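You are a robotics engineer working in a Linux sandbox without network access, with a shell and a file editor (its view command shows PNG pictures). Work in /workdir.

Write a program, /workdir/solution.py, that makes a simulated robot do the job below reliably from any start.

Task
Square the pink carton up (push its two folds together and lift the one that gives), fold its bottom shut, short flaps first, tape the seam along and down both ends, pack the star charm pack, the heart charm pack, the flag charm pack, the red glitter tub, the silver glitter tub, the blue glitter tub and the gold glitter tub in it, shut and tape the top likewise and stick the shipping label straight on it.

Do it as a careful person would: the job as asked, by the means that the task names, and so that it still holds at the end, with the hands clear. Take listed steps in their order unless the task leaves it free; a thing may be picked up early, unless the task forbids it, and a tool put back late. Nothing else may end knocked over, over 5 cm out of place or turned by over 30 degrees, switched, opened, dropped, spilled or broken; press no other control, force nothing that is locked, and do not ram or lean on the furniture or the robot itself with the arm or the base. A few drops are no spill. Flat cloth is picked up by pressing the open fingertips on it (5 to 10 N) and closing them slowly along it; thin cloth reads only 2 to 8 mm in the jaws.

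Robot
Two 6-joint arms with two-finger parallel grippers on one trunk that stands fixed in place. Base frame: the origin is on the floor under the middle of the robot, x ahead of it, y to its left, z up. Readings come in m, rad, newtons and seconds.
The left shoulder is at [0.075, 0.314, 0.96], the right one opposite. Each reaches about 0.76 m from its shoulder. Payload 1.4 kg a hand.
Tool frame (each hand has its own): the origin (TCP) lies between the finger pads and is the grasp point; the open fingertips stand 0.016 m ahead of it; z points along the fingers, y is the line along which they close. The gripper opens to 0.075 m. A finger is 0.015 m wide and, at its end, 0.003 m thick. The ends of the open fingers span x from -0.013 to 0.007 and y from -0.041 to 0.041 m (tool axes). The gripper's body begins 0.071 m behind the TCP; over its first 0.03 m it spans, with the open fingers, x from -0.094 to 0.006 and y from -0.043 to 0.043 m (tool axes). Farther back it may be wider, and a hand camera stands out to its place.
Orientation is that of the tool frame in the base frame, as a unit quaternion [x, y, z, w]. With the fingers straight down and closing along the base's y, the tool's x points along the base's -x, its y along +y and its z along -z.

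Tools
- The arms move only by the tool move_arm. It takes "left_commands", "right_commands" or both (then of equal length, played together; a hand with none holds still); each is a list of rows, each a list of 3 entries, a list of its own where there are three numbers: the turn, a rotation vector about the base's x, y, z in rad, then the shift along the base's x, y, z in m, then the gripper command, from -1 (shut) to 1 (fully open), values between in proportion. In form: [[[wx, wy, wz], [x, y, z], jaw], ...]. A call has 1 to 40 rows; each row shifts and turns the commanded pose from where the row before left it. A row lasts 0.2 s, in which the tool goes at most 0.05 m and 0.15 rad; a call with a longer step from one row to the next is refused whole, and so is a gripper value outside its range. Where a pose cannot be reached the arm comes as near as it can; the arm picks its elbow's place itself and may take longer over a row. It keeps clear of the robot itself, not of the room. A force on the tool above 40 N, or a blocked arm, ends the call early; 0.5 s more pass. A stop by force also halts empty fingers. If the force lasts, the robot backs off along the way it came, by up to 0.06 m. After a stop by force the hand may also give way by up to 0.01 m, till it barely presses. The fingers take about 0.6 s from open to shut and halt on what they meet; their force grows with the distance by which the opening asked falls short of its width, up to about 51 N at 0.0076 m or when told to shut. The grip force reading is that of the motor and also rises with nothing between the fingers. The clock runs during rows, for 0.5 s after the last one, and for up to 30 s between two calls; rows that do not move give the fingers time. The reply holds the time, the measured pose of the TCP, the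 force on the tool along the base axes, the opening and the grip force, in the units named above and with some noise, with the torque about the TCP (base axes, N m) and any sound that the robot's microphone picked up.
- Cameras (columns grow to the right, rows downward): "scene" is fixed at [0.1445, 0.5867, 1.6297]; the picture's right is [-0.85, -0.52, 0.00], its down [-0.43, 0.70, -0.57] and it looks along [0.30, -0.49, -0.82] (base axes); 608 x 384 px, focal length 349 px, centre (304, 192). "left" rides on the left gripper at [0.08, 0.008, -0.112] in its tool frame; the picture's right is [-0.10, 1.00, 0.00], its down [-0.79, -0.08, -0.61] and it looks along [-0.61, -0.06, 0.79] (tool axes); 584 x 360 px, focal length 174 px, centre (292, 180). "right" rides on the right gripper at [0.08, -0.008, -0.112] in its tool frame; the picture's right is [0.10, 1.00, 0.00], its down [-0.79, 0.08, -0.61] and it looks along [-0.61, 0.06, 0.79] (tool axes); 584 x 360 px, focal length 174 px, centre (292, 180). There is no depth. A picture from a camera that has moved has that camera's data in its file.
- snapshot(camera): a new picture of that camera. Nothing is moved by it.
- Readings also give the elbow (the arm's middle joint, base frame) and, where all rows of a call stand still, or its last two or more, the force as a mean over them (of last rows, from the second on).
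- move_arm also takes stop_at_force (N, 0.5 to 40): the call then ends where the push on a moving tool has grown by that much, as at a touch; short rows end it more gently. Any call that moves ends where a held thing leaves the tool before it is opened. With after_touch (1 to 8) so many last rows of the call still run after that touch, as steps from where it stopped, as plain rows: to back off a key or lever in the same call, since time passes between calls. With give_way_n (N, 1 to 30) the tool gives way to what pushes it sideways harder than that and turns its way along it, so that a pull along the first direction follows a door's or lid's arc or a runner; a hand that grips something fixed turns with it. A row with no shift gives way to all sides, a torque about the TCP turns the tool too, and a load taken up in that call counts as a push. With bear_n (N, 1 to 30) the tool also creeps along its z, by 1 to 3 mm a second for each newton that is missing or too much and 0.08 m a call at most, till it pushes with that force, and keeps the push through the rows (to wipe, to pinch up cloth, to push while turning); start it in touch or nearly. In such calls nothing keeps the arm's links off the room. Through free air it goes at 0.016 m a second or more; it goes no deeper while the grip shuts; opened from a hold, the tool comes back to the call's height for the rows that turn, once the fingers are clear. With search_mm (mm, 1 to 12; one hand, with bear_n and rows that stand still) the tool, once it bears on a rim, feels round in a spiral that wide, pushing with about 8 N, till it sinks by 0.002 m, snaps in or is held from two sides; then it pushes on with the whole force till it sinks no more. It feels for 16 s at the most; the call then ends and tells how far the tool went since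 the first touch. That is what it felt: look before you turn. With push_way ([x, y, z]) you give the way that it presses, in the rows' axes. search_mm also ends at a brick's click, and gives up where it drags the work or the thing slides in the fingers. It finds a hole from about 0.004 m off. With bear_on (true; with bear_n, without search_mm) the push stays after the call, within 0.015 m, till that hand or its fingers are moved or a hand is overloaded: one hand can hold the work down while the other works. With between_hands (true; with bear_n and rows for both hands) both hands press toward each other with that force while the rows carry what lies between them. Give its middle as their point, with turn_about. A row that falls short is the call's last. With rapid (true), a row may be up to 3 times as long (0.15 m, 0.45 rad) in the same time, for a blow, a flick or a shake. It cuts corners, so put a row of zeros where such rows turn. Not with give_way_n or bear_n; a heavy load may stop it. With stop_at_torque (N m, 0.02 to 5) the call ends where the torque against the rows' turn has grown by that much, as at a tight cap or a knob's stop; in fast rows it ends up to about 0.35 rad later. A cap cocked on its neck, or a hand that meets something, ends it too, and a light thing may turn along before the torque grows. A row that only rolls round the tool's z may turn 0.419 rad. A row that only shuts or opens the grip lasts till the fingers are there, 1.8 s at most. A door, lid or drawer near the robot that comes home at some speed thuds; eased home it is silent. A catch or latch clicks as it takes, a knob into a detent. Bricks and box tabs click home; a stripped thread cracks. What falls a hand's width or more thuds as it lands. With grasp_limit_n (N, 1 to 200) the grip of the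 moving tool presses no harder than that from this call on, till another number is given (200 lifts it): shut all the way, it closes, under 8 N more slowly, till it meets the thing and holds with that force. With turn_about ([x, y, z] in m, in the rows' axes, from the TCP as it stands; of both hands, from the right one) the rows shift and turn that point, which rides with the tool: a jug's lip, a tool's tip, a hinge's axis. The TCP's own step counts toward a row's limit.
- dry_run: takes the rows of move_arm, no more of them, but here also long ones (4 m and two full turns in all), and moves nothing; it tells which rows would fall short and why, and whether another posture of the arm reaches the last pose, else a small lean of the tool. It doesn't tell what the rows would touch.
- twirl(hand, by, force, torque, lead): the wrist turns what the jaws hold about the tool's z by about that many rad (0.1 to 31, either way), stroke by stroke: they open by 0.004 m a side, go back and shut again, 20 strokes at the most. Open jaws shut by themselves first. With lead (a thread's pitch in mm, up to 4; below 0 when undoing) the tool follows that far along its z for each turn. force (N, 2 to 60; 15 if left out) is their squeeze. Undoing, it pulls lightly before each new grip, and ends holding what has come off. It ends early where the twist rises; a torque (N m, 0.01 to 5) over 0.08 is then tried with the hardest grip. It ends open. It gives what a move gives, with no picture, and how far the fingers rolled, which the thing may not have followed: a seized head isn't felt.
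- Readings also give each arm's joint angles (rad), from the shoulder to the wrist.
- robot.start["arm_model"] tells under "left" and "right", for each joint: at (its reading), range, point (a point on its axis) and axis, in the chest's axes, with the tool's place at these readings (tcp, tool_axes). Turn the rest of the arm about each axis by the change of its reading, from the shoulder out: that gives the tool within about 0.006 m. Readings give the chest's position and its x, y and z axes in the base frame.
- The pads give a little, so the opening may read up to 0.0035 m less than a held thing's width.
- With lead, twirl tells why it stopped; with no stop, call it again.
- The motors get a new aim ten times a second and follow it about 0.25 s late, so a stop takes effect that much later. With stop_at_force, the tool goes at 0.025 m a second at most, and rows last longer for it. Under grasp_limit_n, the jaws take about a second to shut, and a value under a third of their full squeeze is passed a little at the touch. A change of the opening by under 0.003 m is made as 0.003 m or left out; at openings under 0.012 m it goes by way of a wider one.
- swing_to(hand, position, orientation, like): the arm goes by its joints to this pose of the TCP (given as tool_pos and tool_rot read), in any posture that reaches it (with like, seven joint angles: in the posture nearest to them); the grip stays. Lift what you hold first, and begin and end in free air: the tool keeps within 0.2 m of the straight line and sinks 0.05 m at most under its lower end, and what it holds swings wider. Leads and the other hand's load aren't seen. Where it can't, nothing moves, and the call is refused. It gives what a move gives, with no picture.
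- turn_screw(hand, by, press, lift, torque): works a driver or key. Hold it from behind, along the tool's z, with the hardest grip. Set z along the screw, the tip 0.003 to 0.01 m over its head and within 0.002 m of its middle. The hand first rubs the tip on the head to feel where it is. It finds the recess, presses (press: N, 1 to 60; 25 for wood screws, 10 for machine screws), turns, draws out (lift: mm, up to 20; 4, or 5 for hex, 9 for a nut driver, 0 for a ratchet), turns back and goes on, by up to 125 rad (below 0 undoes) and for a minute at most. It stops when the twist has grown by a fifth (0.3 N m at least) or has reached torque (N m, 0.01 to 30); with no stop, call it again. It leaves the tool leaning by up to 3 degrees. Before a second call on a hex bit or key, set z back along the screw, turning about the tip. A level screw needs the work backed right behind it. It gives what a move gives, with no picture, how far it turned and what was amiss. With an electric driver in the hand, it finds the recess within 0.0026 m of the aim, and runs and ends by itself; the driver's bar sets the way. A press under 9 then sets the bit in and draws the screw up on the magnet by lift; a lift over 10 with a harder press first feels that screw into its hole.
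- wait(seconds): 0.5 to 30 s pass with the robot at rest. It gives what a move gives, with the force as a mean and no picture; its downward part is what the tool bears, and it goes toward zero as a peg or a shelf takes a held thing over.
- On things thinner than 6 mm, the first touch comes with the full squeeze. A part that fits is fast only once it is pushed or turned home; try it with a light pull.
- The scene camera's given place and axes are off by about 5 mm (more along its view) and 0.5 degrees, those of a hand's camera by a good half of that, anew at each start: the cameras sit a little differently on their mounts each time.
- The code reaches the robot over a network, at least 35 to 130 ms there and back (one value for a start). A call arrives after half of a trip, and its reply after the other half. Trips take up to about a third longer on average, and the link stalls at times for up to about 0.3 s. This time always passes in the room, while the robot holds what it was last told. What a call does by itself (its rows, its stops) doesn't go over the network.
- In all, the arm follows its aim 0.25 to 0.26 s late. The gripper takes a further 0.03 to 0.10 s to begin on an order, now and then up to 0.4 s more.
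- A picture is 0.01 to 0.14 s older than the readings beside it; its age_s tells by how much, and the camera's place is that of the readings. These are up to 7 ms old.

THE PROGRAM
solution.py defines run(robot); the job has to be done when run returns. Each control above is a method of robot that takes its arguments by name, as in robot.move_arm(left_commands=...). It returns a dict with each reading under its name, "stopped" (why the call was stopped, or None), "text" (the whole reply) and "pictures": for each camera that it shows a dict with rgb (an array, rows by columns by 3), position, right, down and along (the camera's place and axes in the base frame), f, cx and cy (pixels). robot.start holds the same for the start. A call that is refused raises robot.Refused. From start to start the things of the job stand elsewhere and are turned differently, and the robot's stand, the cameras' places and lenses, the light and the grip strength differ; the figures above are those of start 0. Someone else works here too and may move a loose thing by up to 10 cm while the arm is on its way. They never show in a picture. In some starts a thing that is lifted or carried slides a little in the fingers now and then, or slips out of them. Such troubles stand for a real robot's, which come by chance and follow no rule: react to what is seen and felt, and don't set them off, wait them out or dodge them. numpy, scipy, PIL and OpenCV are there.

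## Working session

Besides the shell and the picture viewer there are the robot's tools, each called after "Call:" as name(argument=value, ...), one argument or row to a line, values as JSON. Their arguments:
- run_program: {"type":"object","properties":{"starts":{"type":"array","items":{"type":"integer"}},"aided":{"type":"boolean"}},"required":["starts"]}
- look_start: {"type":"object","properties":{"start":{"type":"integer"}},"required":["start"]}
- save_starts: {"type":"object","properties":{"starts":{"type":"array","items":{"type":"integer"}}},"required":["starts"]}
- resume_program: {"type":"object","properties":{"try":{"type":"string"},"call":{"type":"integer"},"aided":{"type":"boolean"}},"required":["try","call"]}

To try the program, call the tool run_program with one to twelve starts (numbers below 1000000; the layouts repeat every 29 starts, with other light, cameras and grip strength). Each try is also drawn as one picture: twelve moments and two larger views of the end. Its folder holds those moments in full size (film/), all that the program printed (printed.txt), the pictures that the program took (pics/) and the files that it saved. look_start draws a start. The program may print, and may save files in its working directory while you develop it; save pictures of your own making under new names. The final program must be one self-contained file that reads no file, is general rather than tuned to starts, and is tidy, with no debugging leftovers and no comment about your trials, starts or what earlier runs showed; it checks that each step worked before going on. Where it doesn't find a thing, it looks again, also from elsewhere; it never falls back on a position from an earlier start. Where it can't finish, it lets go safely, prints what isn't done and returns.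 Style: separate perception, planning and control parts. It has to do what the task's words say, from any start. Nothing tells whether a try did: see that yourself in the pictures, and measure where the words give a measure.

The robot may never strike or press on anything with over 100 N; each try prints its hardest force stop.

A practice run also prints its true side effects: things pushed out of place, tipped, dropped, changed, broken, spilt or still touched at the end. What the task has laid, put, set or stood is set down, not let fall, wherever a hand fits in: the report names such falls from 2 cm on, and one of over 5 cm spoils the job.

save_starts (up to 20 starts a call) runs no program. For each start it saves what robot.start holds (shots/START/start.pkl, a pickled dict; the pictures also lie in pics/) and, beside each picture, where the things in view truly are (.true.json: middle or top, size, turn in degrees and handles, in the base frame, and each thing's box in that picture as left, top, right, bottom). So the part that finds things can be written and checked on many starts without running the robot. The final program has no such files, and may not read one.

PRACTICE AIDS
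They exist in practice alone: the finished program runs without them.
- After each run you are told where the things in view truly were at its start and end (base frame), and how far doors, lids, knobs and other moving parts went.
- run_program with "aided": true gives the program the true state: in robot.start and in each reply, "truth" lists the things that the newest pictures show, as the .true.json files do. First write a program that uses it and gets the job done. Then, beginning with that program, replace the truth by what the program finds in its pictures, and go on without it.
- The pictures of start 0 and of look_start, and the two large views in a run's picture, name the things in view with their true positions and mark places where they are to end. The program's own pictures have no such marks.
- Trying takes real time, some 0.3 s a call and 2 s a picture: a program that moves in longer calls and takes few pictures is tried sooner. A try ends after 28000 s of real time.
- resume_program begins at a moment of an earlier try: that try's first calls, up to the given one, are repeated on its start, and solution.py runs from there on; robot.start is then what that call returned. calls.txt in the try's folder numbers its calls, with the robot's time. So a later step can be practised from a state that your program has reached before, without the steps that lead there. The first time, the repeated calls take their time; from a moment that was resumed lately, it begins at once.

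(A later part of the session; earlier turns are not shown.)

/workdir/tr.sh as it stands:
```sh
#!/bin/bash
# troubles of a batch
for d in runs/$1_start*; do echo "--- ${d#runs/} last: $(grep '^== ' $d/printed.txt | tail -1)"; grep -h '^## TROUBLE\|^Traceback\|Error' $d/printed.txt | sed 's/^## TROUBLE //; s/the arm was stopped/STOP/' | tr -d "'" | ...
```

```bash
cd /workdir; cat prog/g_rig.py prog/h_eyes.py
```

```text
from f_poses import *
from scipy.spatial.transform import Rotation

# ---------------------------------------------------------------------------------------------------------------------
# Control: the two soft arms, moved by true poses and by the forces they are to exert
# ---------------------------------------------------------------------------------------------------------------------

NO_PUSH = np.zeros(3)
OPEN, SHUT = 1.0, -1.0


class Trouble(Exception):
    """A step did not work."""


def expect(condition, complaint):
    if not condition:
        raise Trouble(complaint)


def read_pose(reply, hand):
    return frame(reply[hand + "_tool_pos"], Rotation.from_quat(reply[hand + "_tool_rot"]).as_matrix())


def jaw_for(opening):
    return float(np.clip(opening / 0.0375 - 1, -1, 1))


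class Hand:
    """What one hand is told to do: its true pose (aim), its jaw and its push; `sent` is the pose the robot holds."""

    def __init__(self, bias, read, opening):
        self.arm, self.bias, self.trim = bias.arm, bias, np.zeros(6)
        self.aim, self.sent, self.jaw, self.push = bias.true(read), read, jaw_for(opening), NO_PUSH
        self.lapsed, self.adrift = None, True
        self.carry()

    def carry(self, load=(), weight=0.0, balance=TIP, point=TIP):
        """Declares the spheres round a load, its weight, its centre of mass and the point that pushes."""
        self.load, self.weight, self.balance, self.point = load, weight, balance, point

    def effort(self, T, push):
        """The joint torques that bear the load and exert the push."""
        if not self.weight and not push.any():
            return np.zeros(6)
        q = self.arm.solve(T)[0]
        return self.arm.torques(q, self.point, push) + self.arm.torques(q, self.balance, self.weight * Z)

    def command(self, T, push):
        """The pose to send so that the soft, offset joints come to T under that effort."""
        return self.bias.read(T, self.trim + self.effort(T, push) * (1 / Arm.STIFFNESS + Arm.FLEX))

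    def steps(self, rows):
        """The rows of move_arm that lead through the given absolute rows."""
        steps, self.lapsed = [], None
        for sent, self.jaw, self.aim, self.push in rows:
            distance, angle = gap(self.sent, sent)
            sent = blend(self.sent, sent, 1 / max(1, distance / 0.0499, angle / 0.1499))
            steps.append([rotvec(sent[:3, :3] @ self.sent[:3, :3].T).tolist(),
                          (sent[:3, 3] - self.sent[:3, 3]).tolist(), float(self.jaw)])
            self.sent = sent
        return steps

    def states(self, legs):
        """The (pose, jaw, push) after each leg; a leg is a pose, a jaw value, a push or a tuple of these."""
        states = [(self.aim, self.jaw, self.push)]
        for leg in legs if isinstance(legs, list) else [legs]:
            parts = {np.ndim(part): part for part in (leg if isinstance(leg, tuple) else [leg])}
            pose, jaw, push = states[-1]
            states.append((parts.get(2, pose), parts.get(0, jaw), parts.get(1, NO_PUSH if 2 in parts else push)))
        return states


class Rig:
    """Moves the arms and takes pictures."""

    def __init__(self, robot, biases):
        self.robot, self.now, self.heard = robot, robot.start, ""
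        self.hands = {name: Hand(biases[name], read_pose(self.now, name), self.opening(name)) for name in HANDS}

    def pose(self, name):
        hand = self.hands[name]
        return hand.bias.true(read_pose(self.now, name), -Arm.FLEX * hand.effort(hand.aim, hand.push))

    def aim(self, name):
        return self.hands[name].aim

    def lag(self, name):
        return self.pose(name)[:3, 3] - self.aim(name)[:3, 3]

    def opening(self, name):
        return self.now[name + "_width"]

    def spheres(self, name, loaded=True):
        return spheres_at(name, self.aim(name), self.opening(name), self.hands[name].load if loaded else ())

    def set_biases(self, biases):
        for name, hand in self.hands.items():
            hand.aim, hand.bias = biases[name].true(hand.bias.read(hand.aim)), biases[name]

    def rows(self, plans, speed, turn):
        """Rows (sent pose, jaw, aim, push) for plans with equally many legs, which the hands run in step."""
        rows = {name: [] for name in plans}
        sent = {name: self.hands[name].sent for name in plans}
        for index in range(1, len(next(iter(plans.values())))):
            count, extra = 1, {}
            for name, states in plans.items():
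                hand, (A, _, a), (B, _, b) = self.hands[name], states[index - 1], states[index]
                extra[name] = inv(hand.command(A, a)) @ sent[name]
                fine = [sent[name]] + [hand.command(blend(A, B, s), a + s * (b - a)) for s in (1 / 3, 2 / 3, 1)]
                distance, angle = 3 * np.max(list(map(gap, fine, fine[1:])), 0)
                count = max(count, distance / 0.046, angle / 0.138, *(vec(*gap(A, B)) / vec(speed, turn) / 0.2))
            count = int(np.ceil(count - 1e-6))
            for name, states in plans.items():
                (A, _, a), (B, jaw, b) = states[index - 1], states[index]
                for s in np.arange(1, count + 1) / count:
                    T, push = blend(A, B, s), a + s * (b - a)
                    sent[name] = self.hands[name].command(T, push) @ blend(extra[name], np.eye(4), s)
                    rows[name].append((sent[name], jaw, T, push))
        return rows

    def move(self, legs, speed=0.23, turn=0.69, hold=0):
        """Runs the legs given for each hand, then `hold` rows at rest; raises Trouble if the robot ends them early."""
        plans = {name: self.hands[name].states(legs[name]) for name in legs}
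        if len({len(states) for states in plans.values()}) == 1:
            rows = self.rows(plans, speed, turn)
        else:
            rows = {name: self.rows({name: states}, speed, turn)[name] for name, states in plans.items()}
        count = max(map(len, rows.values())) + hold
        self.play({name: own + own[-1:] * (count - len(own)) for name, own in rows.items()}, count)

    def play(self, rows, count):
        first = 0
        while first < count:
            for name, hand in self.hands.items():
                if name not in rows and hand.lapsed is not None:
                    rows[name] = [hand.lapsed] * count
            commands = {name + "_commands": self.hands[name].steps(rows[name][first:first + 40]) for name in rows}
            self.now = self.robot.move_arm(**commands)
            self.heard += " " + str(self.now.get("heard", ""))
            why = self.now["stopped"] or next((key for key in self.now if "out of reach" in key), "")
            if not why:
                first += 40
                continue
            harmless = "left the tool" in why and not any(len(hand.load) for hand in self.hands.values())
            for name, hand in self.hands.items():
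                if name not in rows:
                    hand.lapsed = (hand.sent, hand.jaw, hand.aim, hand.push)
                elif not harmless:
                    hand.aim, hand.push, hand.trim = self.pose(name), NO_PUSH, np.zeros(6)
                hand.sent, hand.adrift = read_pose(self.now, name), True
            if not harmless:
                raise Trouble("the arm was stopped: " + why)
            row = re.search(r"row (\d+)", why)
            first = min(first + (int(row[1]) - 1 if row else 39), count - 1)

    def correct(self, *names, gain=0.8):
        """Leans the next commands against what the joints lag behind, up to a bounded effort."""
        for name in names:
            hand = self.hands[name]
            lag = hand.arm.solve(hand.aim)[0] - hand.arm.solve(self.pose(name))[0]
            hand.trim = np.clip(hand.trim + gain * lag, -Arm.EFFORT / Arm.STIFFNESS, Arm.EFFORT / Arm.STIFFNESS)

    def relax(self, *names):
        for name in names or HANDS:
            self.hands[name].trim = np.zeros(6)

    def slacken(self):
        """Gives up every push and aim: the hands are to stay where they are."""
        for name, hand in self.hands.items():
            hand.aim, hand.push, hand.trim, hand.lapsed = self.pose(name), NO_PUSH, np.zeros(6), None

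    def track(self, legs, **pace):
        """Moves and then corrects the lag, so that a path of such moves is held under load."""
        self.move(legs, **pace)
        self.correct(*legs)

    def anchor(self, name):
        """In free air, makes the pose that the robot holds known again after a stop."""
        hand = self.hands[name]
        if hand.adrift:
            sent = hand.command(hand.aim, NO_PUSH)
            try:
                self.now = self.robot.swing_to(hand=name, position=sent[:3, 3].tolist(),
                                               orientation=Rotation.from_matrix(sent[:3, :3]).as_quat().tolist())
            except self.robot.Refused:
                return
            hand.sent, hand.lapsed, hand.adrift = sent, None, bool(self.now["stopped"])

    def travel(self, goals, solids, jaw=None):
        """Takes one or both hands to poses in free air, round the solids and each other."""
        self.relax(*goals)
        legs = {}
        for name, goal in goals.items():
            hand, other = self.hands[name], OTHER[name]
            expect(hand.arm.solve(goal)[1] > 0, f"the {name} hand can't reach where it has to go")
            opening = self.opening(name) if jaw is None else (jaw + 1) * 0.0375
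            obstacle = self.spheres(other) if other not in goals else None
            legs[name], _ = route(name, hand.aim, goal, solids, opening, hand.load, obstacle)
            if jaw is not None:
                legs[name][0] = (legs[name][0], jaw)
        self.move(legs, hold=1)
        for name in goals:
            self.anchor(name)

    def snapshot(self, camera):
        return self.robot.snapshot(camera=camera)["pictures"][camera]
from g_rig import *

# ---------------------------------------------------------------------------------------------------------------------
# Looking: moving the cameras to where they can see, and keeping the scene up to date
# ---------------------------------------------------------------------------------------------------------------------

GOODS_AREA, LABEL_AREA, GUN_AREA = ((0.22, -0.35), (0.8, 0.45)), ((0.45, -0.2), (0.85, 0.35)), ((0.25, -0.85), (0.78, -0.25))


class Eyes:
    def __init__(self, rig, optics):
        self.rig, self.optics, self.scene, self.latest = rig, optics, None, []

    def view(self, camera, hide_loads=True):
        arms = np.vstack([self.rig.spheres(hand, hide_loads) for hand in HANDS if hand != camera])
        return self.optics.view(camera, self.rig.snapshot(camera), self.rig.opening(camera) if camera in HANDS else 0, arms)

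    def tour(self, hand, poses, solids):
        views = []
        for T in poses:
            self.rig.travel({hand: T}, solids, OPEN)
            views.append(self.view(hand))
        self.rig.travel({hand: REST[hand]}, solids)
        return views

    def survey(self):
        """Calibrates the arms on the flat carton and finds everything."""
        self.rig.travel(REST, UNSURVEYED, OPEN)
        views = [self.view("scene")]
        for hand, above in zip(HANDS, (OVER_GOODS, OVER_GUN)):
            views += self.tour(hand, [ARMS[hand].pose(vec(*q)) for q in CALIBRATION[hand]] + above, UNSURVEYED)
        guess = search_carton(views[:1], Carton(vec(0.45, -0.18), -90, 88, standing=False), 0.18, 30)
        carton, agreement = self.optics.calibrate(views, fit_carton(views[:1], guess, 0, 0)[0])
        expect(agreement > 0.7, "the flat carton is not found")
        self.rig.set_biases(self.optics.biases)
        gun, score = find_gun(views, *GUN_AREA)
        expect(score > 0.5, "the tape gun is not found")
        label, score = find_thing(views, LABEL, *LABEL_AREA)
        expect(score > 0.5, "the shipping label is not found")
        goods = find_goods(views, GOODS, *GOODS_AREA, [label.place])
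        known = [carton.solid(), *Gun.solids(gun), *feeder(label), *(thing.solid() for thing in goods.values())]
        front, side, clutter = survey_table(views, known)
        self.scene = Scene(carton, goods, gun, label, front, clutter + feeder(label), side)

    def carton(self, guess, hands=HANDS, lean=6.0, loose=()):
        """Looks at the carton with the fixed camera and from the given hands, which go to where they see it well.

        `loose` names the flaps whose angles are to be measured.
        """
        scene = self.scene
        scene.carton, scene.becoming = guess, (scene.carton, *scene.becoming)[:4]
        self.rig.travel({hand: vantage(hand, guess, scene.solids()) for hand in hands}, scene.solids())
        views = self.latest = [self.view(camera) for camera in ("scene", *hands)]
        doubts = [12 if side in loose else 2 for side in SIDES]
        carton, fit = fit_carton(views, guess, lean, doubts)
        if fit.agreement < 0.75:
            other = fit_carton(views, search_carton(views, guess, 0.12, 30), lean, doubts)
            carton, fit = max((carton, fit), other, key=lambda found: found[1].count)
        for again in (True, False):
            fitted, carton = carton, carton.folded(**{side: flap_angle(views, carton, side) for side in loose})
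            if not again or max(abs(np.subtract(carton.flaps, fitted.flaps))) < 9:
                break
            carton, fit = fit_carton(views, carton, lean, 2)
        expect(fit.agreement > 0.55, "the carton is not seen as it should be")
        scene.carton, scene.becoming = carton, ()
        return carton

    def carton_anew(self, hands):
        """Finds the carton wherever it has got to, in whichever of its possible shapes."""
        scene = self.scene
        self.rig.travel({hand: REST[hand] for hand in hands}, scene.solids() + [shape.solid() for shape in scene.becoming])
        views = [self.view(camera) for camera in ("scene", *hands)]
        found = [fit_carton(views, guess, 12, [12 if side in shape.loose() else 1 for side in SIDES])
                 for shape in (scene.carton, *scene.becoming) for guess in (shape, search_carton(views, shape, 0.12, 45))]
        best = max(found, key=lambda option: option[1].count * option[1].agreement)[0]
        self.carton(best, hands, lean=8, loose=best.loose())

    def glance(self, *hands):
        """The carton as seen from where the hands are now, or None if it isn't about where it was."""
        carton, fit = fit_carton([self.view(camera) for camera in ("scene", *hands)], self.scene.carton, 0, 3)
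        return carton if fit.agreement > 0.5 else None

    def carton_stayed(self, *hands):
        carton = self.glance(*hands)
        return carton is not None and np.linalg.norm(carton.place - self.scene.carton.place) < 0.012

    def goods(self, kinds):
        """Looks the table over for goods whose place is not known."""
        scene = self.scene
        for kind in kinds:
            scene.goods.pop(kind, None)
        self.rig.travel(REST, scene.solids())
        views = [self.view("scene")]
        for hand, poses in (("left", OVER_GOODS), ("right", [vantage("right", scene.carton, scene.solids())])):
            views += self.tour(hand, [T for T in poses if merit(hand, [T], scene.solids(), 0.075) > 0.5], scene.solids())
            for view in views:
                view.hide(scene.carton.parts(), margin=2)
            taken = [thing.place for thing in (scene.label, *scene.goods.values())]
            scene.goods.update(find_goods(views, [kind for kind in kinds if kind not in scene.goods], *GOODS_AREA, taken))
            if all(kind in scene.goods for kind in kinds):
                return
        raise Trouble("not all the goods are found")

    def inside(self, kinds):
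        """Those of the goods that are seen to stand in the open carton."""
        carton, solids = self.scene.carton, self.scene.solids()
        self.rig.travel({"left": REST["left"], "right": over_carton("right", carton, solids)}, solids, OPEN)
        taken = [Stowage.way(carton, kind)[-1][:2, 3] for kind in self.scene.packed]
        views, span = [self.view("right")], vec(0.07, 0.1)
        return [kind for kind in kinds if find_thing(views, kind, carton.place - span, carton.place + span, taken, TABLE + Stowage.FLOOR)[1] > 0.55]

    def thing(self, hand, thing):
        """A thing as a hand above it sees it, or None if it isn't there."""
        taken = [other.place for other in self.scene.goods.values() if other.kind != thing.kind]
        seen, score = find_thing([self.view(hand)], thing.kind, thing.place - 0.02, thing.place + 0.02, taken)
        turn = wrap(seen.yaw - thing.yaw, thing.kind.symmetry) if thing.kind.symmetry else 0.0
        return replace(seen, yaw=thing.yaw + turn) if score > 0.6 else None

    def gun(self):
        """Looks for the gun anywhere on its side of the table."""
        scene = self.scene
        gun, score = find_gun(self.tour("right", OVER_GUN, scene.solids()), *GUN_AREA)
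        expect(score > 0.5, "the tape gun is not found")
        scene.gun = gun

    def label(self):
        """Looks closely at the label on its feeder, and farther round if it isn't there."""
        scene = self.scene
        target = vec(*scene.label.place, TABLE + LABEL.height)
        options = [eye(target, 0.23, pointing(yaw, pitch)) for pitch in (30, 40, 50) for yaw in (-15, -30)]
        self.rig.travel({"left": max(options, key=lambda T: merit("left", [T], scene.solids(), 0.075, 0.03))}, scene.solids(), OPEN)
        label, score = find_thing([self.view("left")], LABEL, scene.label.place - 0.02, scene.label.place + 0.02)
        if score < 0.5:
            label, score = find_thing([self.view("scene"), *self.tour("left", OVER_GOODS, scene.solids())], LABEL, *LABEL_AREA)
        expect(score > 0.5, "the shipping label is not found")
        scene.label = label

    def label_on_feeder(self, hand):
        place = self.scene.label.place
        return find_thing([self.view("scene"), self.view(hand)], LABEL, place, place)[1] > 0.6

    def label_on(self, carton):
        """The label on the carton's top as the latest views of the carton show it, or None."""
        place = Sticker.place(carton)[:3, 3]
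        label, score = find_thing(self.latest, LABEL, place[:2] - 0.02, place[:2] + 0.02, base=place[2] - LABEL.height)
        return label if score > 0.5 else None
```

```bash
cd /workdir; cat prog/j_folds.py prog/z_job.py dev.py
```

```text
from i_carry import *

# ---------------------------------------------------------------------------------------------------------------------
# Control: squaring the carton up, standing it and folding its flaps
# ---------------------------------------------------------------------------------------------------------------------


class Folder(Worker):
    """Works on the open carton. Short flaps are folded while it stands ACROSS the table, long ones at a SLANT."""

    def slide(self, goal):
        """Draws the flat carton over the table under the fingertips of both hands."""
        rig, carton = self.rig, self.scene.carton
        self.go({hand: sliding(carton, hand, 0.06) for hand in HANDS}, SHUT)
        rig.track({hand: sliding(carton, hand, 0.012) for hand in HANDS}, speed=0.1)
        rig.move({hand: (sliding(carton, hand), -5 * Z) for hand in HANDS}, speed=0.04)
        self.scene.becoming = (goal,)
        for share in (0.3, 0.65, 1.0):
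            rig.track({hand: (sliding(partway(carton, goal, share), hand), -5 * Z) for hand in HANDS}, speed=0.06)
        rig.relax()
        rig.move({hand: sliding(goal, hand, 0.05) for hand in HANDS}, speed=0.1)
        self.eyes.carton(goal, lean=0)

    def square(self):
        if abs(self.scene.carton.lean) < 20:
            return
        if self.scene.carton.lean > 80 and apart(goal := squaring_place(self.scene), self.scene.carton):
            self.slide(goal)
        rig, carton = self.rig, self.scene.carton
        self.scene.becoming = tuple(replace(carton, lean=lean) for lean in (6.0, 35.0, 62.0))
        folds = Folds(carton)
        left, right = folds.left(), folds.right()
        angles = [angle for angle in (7, 12, 20, 30, 45, 60, 75, 90, 100) if angle > 90 - carton.lean]
        flat = carton.lean > 80
        ready = shifted(right, HOVER) if flat else folds.lifting(90 - carton.lean, 0.05)[0]
        rig.move({"left": SHUT, "right": jaw_for(Folds.CRADLE)})
        self.go({"left": shifted(left, HOVER), "right": ready})
        expect(self.eyes.carton_stayed(*HANDS), "the carton has moved")
        rig.track({"left": shifted(left, 0.02 * Z), "right": shifted(right, 0.02 * Z) if flat else ready}, speed=0.12)
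        rig.move({"left": (shifted(left, -0.002 * Z), -7 * Z), "right": shifted(right, -0.004 * Z) if flat else ready}, speed=0.04, hold=1)
        left, inward = rig.pose("left"), -folds.across
        if flat:
            right = shifted(right, (rig.lag("right")[2] - 0.002) * Z + 0.024 * folds.across)
            rig.move({"left": (left, -8 * Z), "right": [shifted(right, 0.003 * Z - 0.022 * folds.across), right]}, speed=0.05)
            rig.move({"left": (left, 8 * (inward - Z)), "right": (right, -8 * inward)}, speed=0.05, hold=1)
            left = rig.pose("left")
            folds.feel(rig.pose("right"))
            expect(abs(folds.hinge[0] + LONG / 2) < 0.022, "the fingers missed the carton's folds")
            rig.move({"left": (left, 20 * inward - 10 * Z), "right": folds.lifting(2)}, speed=0.05)
        for first in range(0, len(angles), 2):
            lifts = [folds.lifting(angle) for angle in angles[first:first + 2]]
            rig.move({"left": [(left, -(push @ inward) * inward - 8 * Z) for _, push in lifts], "right": lifts}, speed=0.1)
        rig.move({"right": folds.lifting(108)})
        rig.relax("left")
        rig.move({"left": [shifted(left, 0.012 * (Z - inward)), shifted(left, 0.08 * (Z - inward))]})
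        rig.move({"right": [folds.lifting(angle) for angle in (120, 129, 135)]}, speed=0.1)
        rig.move({"right": [folds.lifting(120), folds.lifting(100)[0], shifted(folds.lifting(85)[0], 0.035 * (Z + inward))]}, speed=0.15)
        expect(abs(self.eyes.carton(replace(carton, lean=6.0), lean=15).lean) < 20, "the carton did not stay square")

    def stand(self):
        """Stands the lying carton up by a flap of the end that faces the robot."""
        rig, lying = self.rig, self.scene.carton
        if lying.standing:
            return
        before, around, bent = upper_flap_grip(lying)
        self.go({"left": REST["left"], "right": before}, OPEN)
        expect(self.eyes.carton_stayed("right"), "the carton has moved")
        rig.track({"right": around}, speed=0.1)
        rig.move({"right": [(blend(around, bent, 0.5), 0.0), (bent, SHUT)]}, speed=0.04)
        self.grip("right", SHUT, 0.0005, 0.008, "the carton's flap")
        rig.relax("right")
        goal = Carton(self.scene.bench(), PACKING if lying.floored else ACROSS, lying.lean, floored=lying.floored).folded(right=-20)
        self.scene.becoming = goal, replace(goal, place=lying.place), replace(lying, place=goal.place)
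        raised, over, down = shifted(bent, 0.1 * Z), standing_grip(goal, 17, 0.03, 0.055), standing_grip(goal, 15, 0, 0.005)
        rig.move({"right": raised}, speed=0.12)
        rig.track({"right": [frame((raised[:3, 3] + over[:3, 3]) / 2 + [-0.03, 0, 0.04], pointing(0, 30, -10)), over]})
        rig.move({"right": down}, speed=0.04, hold=1)
        self.let_go("right", 0.0, backed(down, 0.04))
        self.eyes.carton(goal, lean=12, loose=SIDES)

    def ramp_down(self, side):
        """Starts a short flap off, bearing on it so steeply that the open carton neither slides nor folds flat."""
        rig, carton = self.rig, self.scene.carton
        start = max(0.0, carton.angle(side))
        ready = shifted(ramping(carton, side, start), 0.012 * Z + 0.004 * hinge_axes(carton, side)[0])
        self.go({"right": shifted(ready, 0.015 * Z)}, SHUT)
        rig.track({"right": ready})
        for angle in (12, 24, 35, 44, 52):
            rig.move({"right": (ramping(carton, side, max(angle, start)), -4 * Z)})
            rig.correct("right", gain=0.5)
        rig.relax("right")
        rig.move({"right": [ramping(carton, side, 35, 0.002), shifted(ramping(carton, side, 20, 0.006), 0.03 * Z)]}, speed=0.12)
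        self.eyes.carton(carton.folded(**{side: 28.0}), loose=SIDES)

    def fold_short_flaps(self):
        """Bends both short flaps far inward at once, so that they stay nearly shut."""
        rig, carton = self.rig, self.scene.carton
        if not carton.floored and min(carton.angle("near"), carton.angle("far")) < 18:
            for side in ("far", "near"):
                self.go({"left": REST["left"]})
                self.ramp_down(side)
            carton = self.scene.carton
        starts = dict(zip(HANDS, (carton.angle("near"), carton.angle("far"))))
        self.scene.becoming = (carton.folded(near=65, far=65),)
        self.go({hand: overbending(carton, hand, starts[hand], 0.035) for hand in HANDS}, SHUT)
        rig.track({hand: overbending(carton, hand, starts[hand], 0.012) for hand in HANDS})
        for angle in (-15, 0, 15, 30, 45, 60, 75, 90, 105, 120, 132, 140)[:-1 if carton.floored else None]:
            if angle > min(starts.values()):
                rig.track({hand: overbending(carton, hand, max(angle, starts[hand] + 5)) for hand in HANDS})
        rig.relax()
        rig.move({hand: [overbending(carton, hand, *at) for at in ((115, 0.002), (80, 0.006), (50, 0.02), (20, 0.03))] for hand in HANDS},
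                 speed=0.12)
        carton = self.eyes.carton(carton.folded(near=73, far=73), loose=SIDES)
        expect(min(carton.angle("near"), carton.angle("far")) > 55, "a short flap sprang back")

    def spread(self):
        """Wedges the open right fingers between the short flaps, bears these down, and steers the carton to its slant."""
        rig, carton = self.rig, self.scene.carton
        self.go({"right": between_flaps(carton, 0.085, 0.0, 25)}, 0.2)
        rig.track({"right": [between_flaps(carton, 0.035), between_flaps(carton, 0.012)]}, speed=0.1)
        rig.move({"right": [between_flaps(carton, 0.007), jaw_for(0.07)]}, hold=1)
        rig.move({"right": [(between_flaps(carton, -0.015), -8 * Z), (between_flaps(carton, -0.036), jaw_for(0.066), -6 * Z)]}, speed=0.04, hold=1)
        goal = replace(carton, place=self.scene.bench(), yaw=SLANT)
        self.scene.becoming = (goal.folded(near=73, far=73),)
        rig.relax("right")
        rig.track({"right": [between_flaps(partway(carton, goal, s), -0.03) for s in np.linspace(0, 1, 5)]}, speed=0.07, turn=0.4)
        rig.move({"right": (between_flaps(goal, -0.036), -3 * Z)}, speed=0.05, hold=1)
        carton = self.eyes.carton(goal.folded(near=105, far=105), ["left"])
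        self.scene.becoming = carton.folded(near=73, far=73), carton.folded(left=30, near=86, far=86)

    def start_long_flap(self):
        """Bends the left flap in over the short ones while these are held down; it then holds them by itself."""
        rig = self.rig
        if self.scene.carton.loose() == HANDS and self.scene.carton.angle("left") > 22:
            return
        self.spread()
        carton = self.scene.carton
        start = carton.angle("left")
        self.go({"left": flap_grip(carton, start, 0.06)}, 0.2)
        rig.track({"left": flap_grip(carton, start)}, speed=0.1)
        rig.move({"left": flap_grip(carton, start)})
        self.grip("left", SHUT, 0.0005, 0.008, "the long flap")
        for angle in (15, 30, 45):
            rig.track({"left": flap_grip(carton, max(angle, start))})
        rig.relax("right")
        rig.move({"right": [0.0, 0.0, 0.0, between_flaps(carton, 0.03, -0.035, 20), between_flaps(carton, 0.09, -0.045, 25)]})
        self.go({"right": vantage("right", carton, self.scene.solids())})
        for angle in (58, 70):
            rig.track({"left": flap_grip(carton, angle)})
        rig.relax("left")
        rig.move({"left": flap_grip(carton, 36)})
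        self.let_go("left", -0.3, flap_grip(carton, 36, 0.06))
        carton = self.eyes.carton(carton.folded(left=30, near=86, far=86), loose=HANDS)
        expect(carton.angle("left") > 22, "the long flap did not go in over the short ones")

    def fold_long_flaps(self):
        """Presses both long flaps shut at once, from opposite sides; they then stay half shut."""
        rig, carton = self.rig, self.scene.carton
        starts = {side: carton.angle(side) - 3 for side in HANDS}
        self.scene.becoming = (carton.folded(left=42, right=42),)
        self.go({side: shifted(pressing(carton, side, starts[side], 0.035), 0.02 * Z) for side in HANDS}, SHUT)
        rig.track({side: pressing(carton, side, starts[side], 0.012) for side in HANDS})
        for angles in ((38, -3), (48, 6), (60, 9), (74, 9), (86, 9), (93, 9)):
            rig.track({side: (pressing(carton, side, max(angle, starts[side])), flap_push(carton, side, angle, starts[side]))
                       for side, angle in zip(HANDS, angles)})
        for angle in (24, 40, 56, 70, 82, 93):
            push = flap_push(carton, "right", angle, starts["right"])
            rig.move({"left": (pressing(carton, "left", 93), -10 * Z - 0.6 * push * [1, 1, 0]),
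                      "right": (pressing(carton, "right", max(angle, starts["right"])), push)})
            rig.correct("right")
        rig.relax()
        rig.move({side: [pressing(carton, side, *at) for at in ((70, 0.003), (48, 0.012), (35, 0.035))] for side in HANDS}, speed=0.1)
        carton = self.eyes.carton(carton.folded(left=42, right=42, near=88, far=88), loose=HANDS)
        expect(min(carton.angle("left"), carton.angle("right")) > 34, "a long flap sprang back")

    def hold_shut(self):
        """Shuts both long flaps with the left fingers, which stay on them."""
        rig, carton = self.rig, self.scene.carton
        start = min(carton.angle("left"), carton.angle("right"), 80)
        self.go({"left": astride(carton, start, 0.04)[0]}, OPEN)
        rig.track({"left": astride(carton, start, 0.008)[0]}, speed=0.1)
        for angle in (55, 68, 80, 91):
            pose, opening = astride(carton, angle)
            rig.track({"left": (pose, jaw_for(opening), -11 * ramp(angle, start, 90) * Z)}, speed=0.05)
        self.scene.carton, self.scene.becoming = carton.folded(left=90, right=90, near=90, far=90), (carton,)
from n_label import *

# ---------------------------------------------------------------------------------------------------------------------
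# The job
# ---------------------------------------------------------------------------------------------------------------------


class Job:
    ATTEMPTS = 3

    def __init__(self, robot):
        optics = Optics(robot.start["pictures"], {hand: read_pose(robot.start, hand) for hand in HANDS})
        self.rig = Rig(robot, optics.biases)
        self.eyes = Eyes(self.rig, optics)
        self.porter, self.gunner, self.folder, self.turner, self.labeller = (
            skill(self.rig, self.eyes) for skill in (Porter, Gunner, Folder, Turner, Labeller))
        self.taper = Taper(self.rig, self.eyes, self.gunner, self.folder)
        self.packer = Packer(self.rig, self.eyes, self.porter)
        self.troubles = Trouble, robot.Refused

    def steps(self):
        return [("find the things", self.eyes.survey),
                ("lay the gun aside", self.gun_aside),
                ("make room", self.make_room),
                ("square the carton up", self.folder.square),
                ("stand it bottom up", self.folder.stand),
                ("fold the bottom's short flaps", self.folder.fold_short_flaps),
                ("start the bottom's first long flap", self.folder.start_long_flap),
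                ("fold the bottom's long flaps", self.folder.fold_long_flaps),
                ("tape the bottom", self.taper.tape),
                ("lay the carton on its side", self.turner.lay_down),
                ("stand it upright", self.folder.stand),
                ("open its top wide", self.packer.flare),
                *((f"pack {count} of the goods", partial(self.packer.pack, count)) for count in range(1, len(GOODS) + 1)),
                ("fold the top's short flaps", self.folder.fold_short_flaps),
                ("start the top's first long flap", self.folder.start_long_flap),
                ("fold the top's long flaps", self.folder.fold_long_flaps),
                ("tape the top", self.taper.tape),
                ("put the gun back", self.gunner.put_back),
                ("stick the label on", self.labeller.stick),
                ("smooth the label down", self.labeller.smooth)]

    def keep_out(self):
        scene = self.eyes.scene
        flat = squaring_place(scene)
        return scene.working_room() + Folds(flat).room() + ([flat.solid()] if apart(flat, scene.carton) else [])

    def gun_aside(self):
        self.gunner.make_room(self.keep_out())

    def make_room(self):
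        self.porter.make_room(self.keep_out())

    def let_go(self):
        """Draws the hands back from their work and puts down what they hold; returns the hands that are free."""
        porter, gunner = self.porter, self.gunner
        porter.back_off(porter.take_stock() + gunner.take_stock() + self.labeller.take_stock())
        if porter.burden:
            porter.set_down(*porter.burden)
        if gunner.held is not None:
            gunner.put(gunner.berth)
        return [hand for hand in HANDS if hand not in self.labeller.take_stock()]

    def recover(self):
        """After a step has gone wrong, frees the hands and sees how things stand."""
        hands = self.let_go()
        if self.eyes.scene is not None:
            self.eyes.carton_anew(hands)
            if self.eyes.scene.gun is None:
                self.eyes.gun()

    def persist(self, step):
        for attempt in range(1, self.ATTEMPTS + 1):
            try:
                if attempt > 1:
                    self.recover()
                return step()
            except self.troubles as trouble:
                if attempt == self.ATTEMPTS:
                    raise
                print(f"Trying again: {trouble}.")

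    def withdraw(self, unfinished):
        for _ in range(self.ATTEMPTS):
            try:
                if unfinished:
                    self.let_go()
                return self.rig.travel(REST, UNSURVEYED if self.eyes.scene is None else self.eyes.scene.solids())
            except self.troubles as trouble:
                print(f"While withdrawing: {trouble}.")

    def run(self):
        steps = self.steps()
        while steps:
            try:
                self.persist(steps[0][1])
            except self.troubles as trouble:
                print(f"Giving up: {trouble}. Not done: {'; '.join(words for words, _ in steps)}.")
                break
            steps.pop(0)
        self.withdraw(unfinished=bool(steps))


def run(robot):
    Job(robot).run()
"""development harness: logging, checkpoints, resume"""
import sys,os,glob,pickle,time,traceback,json
sys.path.insert(0,'/workdir/prog')
from z_job import *
import z_job,h_eyes,d_finders
np.set_printoptions(precision=3,suppress=True,linewidth=220)
I=lambda v,k=1:'('+','.join(str(int(round(x*k))) for x in v)+')'
def startno(): return int(os.getcwd().split('start')[-1].split('_')[0])
class Proxy:
    def __init__(s,robot): s.r=robot; s.start=robot.start; s.Refused=robot.Refused; s.n=0; s.truth={}; s.fresh={}; s.note(robot.start); s.after=None
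    def note(s,reply):
        for t in reply.get('truth') or []: s.truth[t['name']]=t; s.fresh[t['name']]=t
    def __getattr__(s,name):
        def call(**k):
            s.n+=1; reply=getattr(s.r,name)(**k)
            if name=='snapshot': s.note(reply)
            else:
                s.fresh={}
                ex={k:v for k,v in reply.items() if v and ('reach' in k or not k.startswith(('left','right','chest','time','text','truth','pictures','stops so far')))}
                if ex: print('      !',str(ex)[:170])
            return reply
        return call
def told(T):
    o=[]
    for k,t in T.items():
        if k=='pink carton': o.append(f"C{I(t['centre'],1e3)} y{t['yaw']:.0f} t{t['tilt']}")
        elif k=='shipping label' and not(t['tilt']==0 and t['centre'][2]==0.815): o.append(f"L{I(t['centre'],1e3)} y{t['yaw']:.0f} t{t['tilt']}")
        elif 'carton' in k and abs(t.get('now',0))>2.5: o.append(''.join(w[0] for w in k.split()[2:])+f"={t['now']:.0f}")
    return ' '.join(sorted(o))
def carton_error(c,T):
    f=T.get('pink carton')
    if not f: return ''
    ws=[w.mean(0) for w in c.parts()[:2]]; e=min((w-f['centre'] for w in ws),key=np.linalg.norm)
    return f"err{I(e,1e3)} {wrap(c.yaw-f['yaw'],180):.1f}"
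def show(c): return f"{I(c.place,1e3)} y{c.yaw:.0f} l{c.lean:.0f} f{I(c.flaps)}"
class Dev:
    def __init__(s,robot,verbose=(),peek=()):
        s.robot=Proxy(robot); s.verbose,s.peek=verbose,peek; s.step=''; s.done=[]; s.k=0; s.saved=[]
        state=None
        if robot.start['time']>0.5:
            for f in sorted(glob.glob(f'/workdir/runs/*_start{startno()}*/ck_*.pkl')):
                t=float(f.split('_')[-1][:-4])
                if abs(t-robot.start['time'])<0.4:
                    c=pickle.load(open(f,'rb'))
                    if all(gap(c['read'][h],read_pose(robot.start,h))[0]<0.002 for h in HANDS): state=c
            if not state: raise SystemExit('no checkpoint')
            s.robot.start=dict(robot.start,pictures=state['pictures']); s.robot.n=state['n']; s.done=state['done']; s.robot.truth=state['truth']
        s.pictures={h:{k:v for k,v in p.items() if k!='rgb'} for h,p in s.robot.start['pictures'].items()}
        s.job=job=Job(s.robot)
        if state:
            job.rig.hands=state['hands']; job.eyes.optics=state['optics']; job.eyes.scene=state['scene']
            for name,d in state['own'].items(): (job if name=='job' else getattr(job,name)).__dict__.update(d)
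        s.hook()
    def log(s,tag):
        rig=s.job.rig; t=f"[{rig.now['time']:.0f}] {tag}"
        for h in s.moved:
            t+=f" {h[0]}{I(rig.pose(h)[:3,3],1e3)} e{I(rig.lag(h),1e3)} F{I(rig.now[h+'_contact_force'])} w{rig.opening(h)*1e3:.0f}"
        g=s.robot.fresh.get('blue tape gun'); H=s.job.gunner.held
        if g and H is not None:
            G=rig.pose('right')@inv(H); t+=f" G{I(G[:3,3]-g['centre'],1e3)} R{I(apply(inv(s.job.eyes.scene.carton.frame())@G,Gun.ROLLER),1e3)}"
            import gt; Gt=gt.true_gun(g,G)[0]; t+=f" dG{I(gt.delta(G,Gt)[1])} Rt{I(apply(inv(s.job.eyes.scene.carton.frame())@Gt,Gun.ROLLER),1e3)}"
        print(t,'|',told(s.robot.fresh),flush=True)
    def hook(s):
        rig,eyes=s.job.rig,s.job.eyes; move,view=rig.move,eyes.view
        def init(e,why):
            Exception.__init__(e,why); print(f'\n## TROUBLE call {s.robot.n} t={rig.now["time"]:.0f} {s.step}:',why[:120],[f'{f.name}:{f.lineno}' for f in traceback.extract_stack() if '/prog/' in f.filename][1:6],flush=True)
        Trouble.__init__=init
        def match(names): return any(n in s.step for n in names)
        def moved(legs,**k):
            fr=sys._getframe(1); name=fr.f_code.co_name
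            if name=='track': fr=fr.f_back
            tag=f'{fr.f_code.co_name}:{fr.f_lineno}'; s.moved=list(legs)
            try: move(legs,**k)
            finally:
                if name!='travel' and match(s.peek):
                    for c in ('scene','left','right')[:3 if 'label on' in s.step else 1]: s.robot.snapshot(camera=c)
                if name!='travel' and match(s.verbose): s.log(tag)
        rig.move=moved
        def viewed(camera,*a):
            v=view(camera,*a); s.k+=1
            if s.step!='find the things' or os.path.exists('/workdir/KEEP_SURVEY'):
                w=copy.copy(v); w.rgb=np.uint8(v.rgb.clip(0,255)); w.clear=np.uint8(v.clear); w.truth=dict(s.robot.fresh); w.step=s.step; w.index=s.k; v.index=s.k
                pickle.dump(w,open(f'v{s.k:03d}.pkl','wb'))
            return v
        eyes.view=viewed
        ids=lambda V:[getattr(v,'index',0) for v in V]
        def fc(views,guess,*a):
            c,fit=d_finders.fit_carton(views,guess,*a); pickle.dump((guess,a,c),open(f'fit{ids(views)[0]:03d}.pkl','wb'))
            print(f"   carton {ids(views)} {show(c)} a{fit.agreement:.2f} n{fit.count} {carton_error(c,s.robot.fresh)} | {told(s.robot.fresh)}"); return c,fit
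        def ft(views,kind,*a,**k):
            th,sc=d_finders.find_thing(views,kind,*a,**k); t=s.robot.fresh.get(kind.name)
            print(f"   {kind.name} {ids(views)[:3]} {I(th.place,1e3)} s{sc:.2f}",t and f"err{I(th.place-t['centre'][:2],1e3)} {wrap(th.yaw-t['yaw'],90) if kind.symmetry else 0:.0f} z{t['centre'][2]} t{t.get('tilt')}"); return th,sc
        def fg(views,guess,**k):
            G,fit=d_finders.fit_gun(views,guess,**k); t=s.robot.fresh.get('blue tape gun')
            print(f"   gun {ids(views)} {I(G[:3,3],1e3)} y{bearing(G[:,0]):.0f} d{I((inv(guess)@G)[:3,3],1e3)}{I(np.degrees(rotvec((inv(guess)@G)[:3,:3])))} a{fit.agreement:.2f} n{fit.count}",t and f"err{I(G[:3,3]-t['centre'],1e3)} {wrap(bearing(G[:,0])-t['yaw']):.1f}"); return G,fit
        def fa(views,c,side):
            a=d_finders.flap_angle(views,c,side); print(f'     {side}={a:.0f}',end=''); return a
        for m in list(sys.modules.values()):
            if getattr(m,'__file__',None) and '/prog/' in m.__file__ and os.path.basename(m.__file__)>='h':
                m.fit_carton,m.find_thing,m.fit_gun,m.flap_angle=fc,ft,fg,fa
    def checkpoint(s):
        job=s.job; job.rig.now=s.robot.wait(seconds=0.5); t=job.rig.now['time']
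        plain=lambda o:{k:v for k,v in o.__dict__.items() if not isinstance(v,(Rig,Eyes,Worker)) and not callable(v)}
        own={k:plain(v) for k,v in job.__dict__.items() if isinstance(v,Worker)}; own['job']=plain(job)
        pickle.dump(dict(n=s.robot.n,done=s.done,hands=job.rig.hands,optics=job.eyes.optics,scene=job.eyes.scene,own=own,pictures=s.pictures,truth=s.robot.truth,
                         read={h:read_pose(job.rig.now,h) for h in HANDS}),open(f'ck_{len(s.done):02d}_{t:.2f}.pkl','wb'))
        print(f'== {len(s.done)} {s.step}: t={t:.1f} call {s.robot.n}',flush=True)
    def run(s,last=None,steps=None):
        try:
            for words,step in steps or s.job.steps():
                if words in s.done: continue
                s.step=words
                s.job.persist(step) if hasattr(s.job,'persist') else step()
                s.done.append(words); s.checkpoint()
                if last and last in words: break
        except Trouble as e: print('TROUBLE',s.step,':',e,'@',[f'{f.name}:{f.lineno}' for f in traceback.extract_tb(e.__traceback__)][1:5]); s.robot.snapshot(camera='scene'); print(told(s.robot.fresh))
        except Exception: traceback.print_exc(file=sys.stdout)
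        if not last and not steps:
            s.step='withdraw'
            try: s.job.withdraw(len(s.done)<len(s.job.steps()))
            except Exception: traceback.print_exc(file=sys.stdout)
        print(' '*2600+'.')
```

```bash
cd /workdir; ./tr.sh 058 150; cat prog/d_finders.py | sed -n 95,203p
```

```text
--- 058_start10 last: == 4 square the carton up: t=216.8 call 172
call 120 t=172 square the carton up: STOP: stopped in row 2 (right hand): the force on the tool passed its limit at 40 N (the readings are fro [square
call 423 t=466 tape the bottom: the tape doesnt lie along the seam and down the wall [tape:104, expect:18]
call 447 t=492 tape the bottom: the right hand cant reach where it has to go [tape:87, prepare:53, go:19, travel:196, expect:18]
call 483 t=529 tape the bottom: the right hand cant reach where it has to go [tape:87, prepare:53, go:19, travel:196, expect:18]
--- 058_start14 last: == 4 square the carton up: t=218.3 call 176
call 351 t=396 tape the bottom: the tape gun is not where it was seen [tape:87, prepare:52, take_for_taping:214, carry_to:259, take:195]
call 361 t=406 tape the bottom: the carton is not seen as it should be [recover:68, carton_anew:76, carton:64, expect:18]
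call 400 t=458 tape the bottom: the tape gun is not where it was seen [tape:87, prepare:52, take_for_taping:214, carry_to:259, take:195]
--- 058_start16 last: == 4 square the carton up: t=193.9 call 161
call 352 t=365 tape the bottom: the tape doesnt take [tape:90, start:69]
call 425 t=444 tape the bottom: the tape doesnt take [tape:90, start:69]
call 448 t=472 tape the bottom: the right hand cant reach where it has to go [tape:87, prepare:52, take_for_taping:214, carry_to:259, take:186]
--- 058_start18 last: == 3 make room: t=105.0 call 62
call 85 t=121 square the carton up: STOP: stopped in row 4 (right hand): the force on the tool passed its limit at 43 N (the readings are fro [square:
call 107 t=140 square the carton up: STOP: stopped in row 5 (left hand): the force on the tool passed its limit at 40 N (the readings are from [square
call 129 t=159 square the carton up: STOP: stopped in row 5 (left hand): the force on the tool passed its limit at 44 N (the readings are from [square
--- 058_start2 last: == 24 put the gun back: t=1531.2 call 1355
call 138 t=194 square the carton up: STOP: stopped in row 5 (right hand): the force on the tool passed its limit at 44 N (the readings are fro [square
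call 318 t=382 tape the bottom: the carton is not seen as it should be [tape:87, prepare:55, carton:64, expect:18]
call 446 t=513 tape the bottom: the tape doesnt lie along the seam and down the wall [tape:104, expect:18]
call 885 t=1075 pack 7 of the goods: STOP: stopped in row 9 (left hand): the held thing left the tool; the commanded pose is now the measured  [pack:5
call 986 t=1190 start the tops first long flap: the long flap did not go in over the short ones [start_long_flap:154, expect:18]
call 1215 t=1392 tape the top: the tape doesnt lie along the seam and down the wall [tape:104, expect:18]
call 1382 t=1554 stick the label on: the label has stayed on its feeder [stick:46]
call 1397 t=1569 stick the label on: the label cant be reached [stick:39, peel:25, expect:18]
call 1436 t=1600 stick the label on: the label has stayed on its feeder [stick:46]
--- 058_start22 last: == 4 square the carton up: t=256.0 call 195
call 120 t=179 make room: the left hand missed the red glitter tub [make_room:52, make_room:165, clear:149, <genexpr>:149, put_by:143]
call 395 t=469 tape the bottom: the tape gun is not where it was seen [tape:87, prepare:52, take_for_taping:215, take:195]
call 456 t=530 tape the bottom: the tape doesnt take [tape:90, start:69]
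call 459 t=540 tape the bottom: STOP: stopped in row 23 (right hand): the held thing left the tool; the commanded pose is now the measure [recover:66,
--- 058_start24 last: == 2 lay the gun aside: t=85.5 call 46
call 87 t=136 make room: the goods stay in the way [make_room:52, make_room:165, expect:18]
call 96 t=146 make room: the goods stay in the way [make_room:52, make_room:165, expect:18]
call 105 t=156 make room: the goods stay in the way [make_room:52, make_room:165, expect:18]
--- 058_start25 last: == 4 square the carton up: t=221.4 call 167
call 153 t=207 square the carton up: STOP: stopped in row 5 (right hand): the force on the tool passed its limit at 42 N (the readings are fro [square
call 358 t=404 tape the bottom: the tape doesnt take [tape:90, start:69]
call 424 t=472 tape the bottom: the tape doesnt take [tape:90, start:69]
call 495 t=547 tape the bottom: the tape doesnt take [tape:90, start:69]
--- 058_start27 last: == 4 square the carton up: t=138.8 call 101
call 276 t=327 tape the bottom: the tape gun is not where it was seen [tape:87, prepare:52, take_for_taping:214, carry_to:259, take:195]
call 315 t=379 tape the bottom: the tape gun is not where it was seen [tape:87, prepare:52, take_for_taping:214, carry_to:259, take:195]
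call 354 t=431 tape the bottom: the tape gun is not where it was seen [tape:87, prepare:52, take_for_taping:214, carry_to:259, take:195]
--- 058_start28 last: == 3 make room: t=144.8 call 92
call 101 t=153 square the carton up: STOP: stopped in row 5 (left hand): the force on the tool passed its limit at 57 N (the readings are from [square
call 123 t=174 square the carton up: STOP: stopped in row 5 (left hand): the force on the tool passed its limit at 48 N (the readings are from [square
call 145 t=195 square the carton up: STOP: stopped in row 5 (left hand): the force on the tool passed its limit at 40 N (the readings are from [square
--- 058_start4 last: == 4 square the carton up: t=187.9 call 154
call 140 t=174 square the carton up: STOP: stopped in row 5 (right hand): the force on the tool passed its limit at 46 N (the readings are fro [square
call 435 t=437 tape the bottom: the tape doesnt lie along the seam and down the wall [tape:104, expect:18]
call 555 t=542 tape the bottom: the tape doesnt lie along the seam and down the wall [tape:104, expect:18]
call 579 t=566 tape the bottom: the right hand cant reach where it has to go [tape:87, prepare:53, go:19, travel:196, expect:18]
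--- 058_start7 last: == 4 square the carton up: t=215.0 call 169
call 155 t=201 square the carton up: STOP: stopped in row 5 (right hand): the force on the tool passed its limit at 46 N (the readings are fro [square
call 250 t=310 start the bottoms first long flap: the carton is not seen as it should be [start_long_flap:136, spread:128, carton:64, expect:18]
call 338 t=383 fold the bottoms long flaps: the carton is not seen as it should be [fold_long_flaps:173, carton:64, expect:18]
call 426 t=458 tape the bottom: the tape doesnt take [tape:90, start:69]
call 492 t=527 tape the bottom: the tape doesnt take [tape:90, start:69]
call 592 t=625 tape the bottom: STOP: left hand out of reach, approached as far as the arm can [tape:92, go_on:40, <lambda>:92, steady:75, move:130]
call 594 t=626 tape the bottom: STOP: right hand out of reach, approached as far as the arm can [tape:93, roll:26, go_on:40, <lambda>:26, press:18]
call 596 t=627 tape the bottom: STOP: stopped in row 1 (left hand): the arm was blocked (arm near the other arm); the commanded pose is n [tape:93, ro
call 598 t=628 tape the bottom: STOP: right hand out of reach, approached as far as the arm can [tape:93, roll:26, go_on:40, <lambda>:26, press:18]
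call 600 t=629 tape the bottom: STOP: stopped in row 1 (left hand): the arm was blocked (arm near the other arm); the commanded pose is n [tape:93, ro
def find_goods(views, kinds, low, high, taken):
    """Those of the goods that are found in an area; the silver tub comes last, as the other tubs' rims resemble it."""
    found = {}
    for kind in sorted(kinds, key=lambda kind: "silver" in kind.name):
        thing, score = find_thing(views, kind, low, high, taken + [other.place for other in found.values()])
        if score > 0.62:
            found[kind] = thing
    return found


def search_carton(views, guess, span, turn):
    """The place and yaw, roughly, at which the carton's shape covers the most pink and the least else."""
    masks = []
    for view in views:
        pink = view.layer("pink")[0] * view.clear
        masks.append(cv2.resize(2 * pink - view.clear, None, fx=0.25, fy=0.25, interpolation=cv2.INTER_AREA) / (pink.sum() + 500))
    best = -np.inf, guess
    for yaw in guess.yaw + np.arange(-turn, turn + 1, 7.5):
        corners = np.vstack(replace(guess, yaw=yaw).parts())
        for shift in grid((-span, -span), (span + 0.001, span + 0.001), 0.0, 0.02).reshape(-1, 3):
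            score = 0
            for view, mask in zip(views, masks):
                hull = cv2.convexHull((view.project(corners + shift).clip(-2e4, 2e4) * 4).astype(np.int32))
                score += mask[cv2.fillConvexPoly(np.zeros(mask.shape, np.uint8), hull, 1, shift=4) > 0].sum()
            if score > best[0]:
                best = score, replace(guess, place=guess.place + shift[:2], yaw=yaw)
    return best[1]


def fit_carton(views, guess, lean=6.0, flaps=15.0):
    """The carton that fits the pink outline best; lean and flaps tell how far those may be from the guess."""
    def carton(x):
        return replace(guess, place=x[:2], yaw=np.degrees(x[2]), lean=np.degrees(x[3]), flaps=tuple(np.degrees(x[4:])))

    start = np.r_[guess.place, np.radians([guess.yaw, guess.lean, *guess.flaps])]
    prior = spread(0.02, 0.02, np.radians([8, lean, *np.broadcast_to(flaps, 4)]) + 1e-4)
    poses = [view.pose for view in views]
    fit = fit_outline(lambda x: ({"pink": carton(x).parts()}, poses), start, prior, views, (20, 14, 9, 6, 4, 3), (0.0015, 0.004))
    return carton(fit.values), fit


def flap_angle(views, carton, side):
    """The angle at which the edges of a flap, whose cut faces stand out pale, lie best on edges in the pictures."""
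    half, angles = (LONG if side in HANDS else SHORT) / 2 - SLOT, np.arange(-45, 96, 1.5)
    edges = [(x, 0, FLAP) for x in np.linspace(0.004 - half, half - 0.004, 30)]
    edges += [(x, BOARD / 2, z) for x in (-half, half) for z in np.linspace(0.025, FLAP - 0.004, 8)]
    points, score = np.array([apply(carton.flap(side, angle), edges) for angle in angles]), 0
    for view in views:
        pixels = view.project(points)
        score = score + ((sample(view.edges(), pixels) - 0.3) * (sample(view.clear, pixels) > 0.99)).sum(1)
    return angles[score.argmax()] - 2


def tape_cover(views, carton):
    """The share of the seam, and that of the upper part of the near wall, that is seen to be under tape."""
    seam = [(x, y, BOARD / 2) for x in np.linspace(-0.1, 0.1, 21) for y in (-0.004, 0.004)]
    tail = [(-LONG / 2 - BOARD, 0, -z) for z in np.linspace(0.008, 0.032, 7)]
    shares = []
    for points, normal in ((seam, Z), (tail, -X)):
        facing = [view for view in views if (apply(inv(carton.frame()), view.pose[:3, 3]) - points[0]) @ normal > 0.03]
        taped = [sample(view.layer("orange")[0], view.project(apply(carton.frame(), points))) > 0.5 for view in facing]
        shares.append(np.any(taped, 0).mean() if facing else 1.0)
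    return shares


def fit_gun(views, guess, held=False):
    """The gun's pose, from the outlines of its roll and handle; lying on the table it has but three freedoms."""
    prior = spread(0.008, 0.003, 0.008, 0.015, 0.08, 0.015) if held else spread(0.012, 0.012, 1e-4, 1e-4, 1e-4, 0.12)
    poses = [view.pose for view in views]
    fit = fit_outline(lambda x: (Gun.parts(guess @ twist(x)), poses), np.zeros(6), prior, views, (14, 9, 6, 4, 3))
    return guess @ twist(fit.values), fit


def find_gun(views, low, high):
    """The pose of the gun lying anywhere in an area, and the score of the match."""
    roll, score = find_thing(views, ROLL, low, high)
    plan = Plan(views, roll.place - 0.22, roll.place + 0.22, Gun.HEIGHT + 0.01, 0.003)
    handle = np.array([(x, Gun.HANDLE_Y, 0) for x in np.linspace(-0.14, -0.04, 12)])
    poses = [upright(roll.place, yaw, Gun.HEIGHT) @ frame(-Gun.HUB) for yaw in range(-180, 180, 2)]
    pixels = (np.array([apply(G, handle)[:, :2] for G in poses]) - plan.points[0, 0, :2]) / plan.step
    blue = sample(cv2.GaussianBlur(plan.layer("blue"), (0, 0), 2), pixels[..., ::-1]).mean(1)
    return fit_gun(views, poses[blue.argmax()])[0], min(score, 2 * blue.max())


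TABLE_AREA = (0.17, -0.95), (0.9, 0.6)


def survey_table(views, known):
    """The x of the table's front edge, the y of its left one, and boxes round what stands on it besides the known solids."""
    plan = Plan(views, *TABLE_AREA, TABLE, 0.004)
    wood = plan.layer("wood")[:, 70:-70].mean(1)
    front = plan.points[np.flatnonzero(wood[:80] > 0.5 * wood.max()).max(), 0, 0] + plan.step
    strip = np.log(plan.rgb[abs(plan.points[:, 0, 0] - front - 0.18) < 0.15] + 0.03)
    step = np.linalg.norm(np.median(strip[:, 2:] - strip[:, :-2], 0), axis=1)
    side = plan.points[0, 1 + (step * (plan.points[0, 1:-1, 1] > 0.25)).argmax(), 1]
    cover = np.minimum(plan.layer("not table"), Plan(views, *TABLE_AREA, TABLE + 0.05, plan.step).layer("not table"))
    taken = (cv2.blur(cover, (3, 3)) > 0.4) & (abs(plan.points[..., 0] - front - 0.225) < 0.205) & (plan.points[..., 1] < side)
    for solid in known:
        taken &= solid.distance(plan.points) > 0.012 + min(0.06, 1.1 * (solid.corners()[:, 2].max() - TABLE))
    taken = cv2.morphologyEx(np.uint8(taken), cv2.MORPH_CLOSE, np.ones((3, 3)))
    count, labels = cv2.connectedComponents(cv2.morphologyEx(taken, cv2.MORPH_OPEN, np.ones((5, 5))))
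    solids = []
    for blob in (plan.points[labels == label] for label in range(1, count)):
        low, size = blob.min(0), np.ptp(blob, axis=0)
        if size[1] > 0.3 and low[0] > front + 0.3:
            solids.append(Solid(frame(low, rot(Y, 18)), (0, 0, 0), (0.1, size[1], 0.31)))
        elif len(blob) > 80:
            solids.append(Solid(frame(low), (0, 0, 0), size + (0.075 if low[1] > 0 else 0.1) * Z))
    return front, side, solids
```

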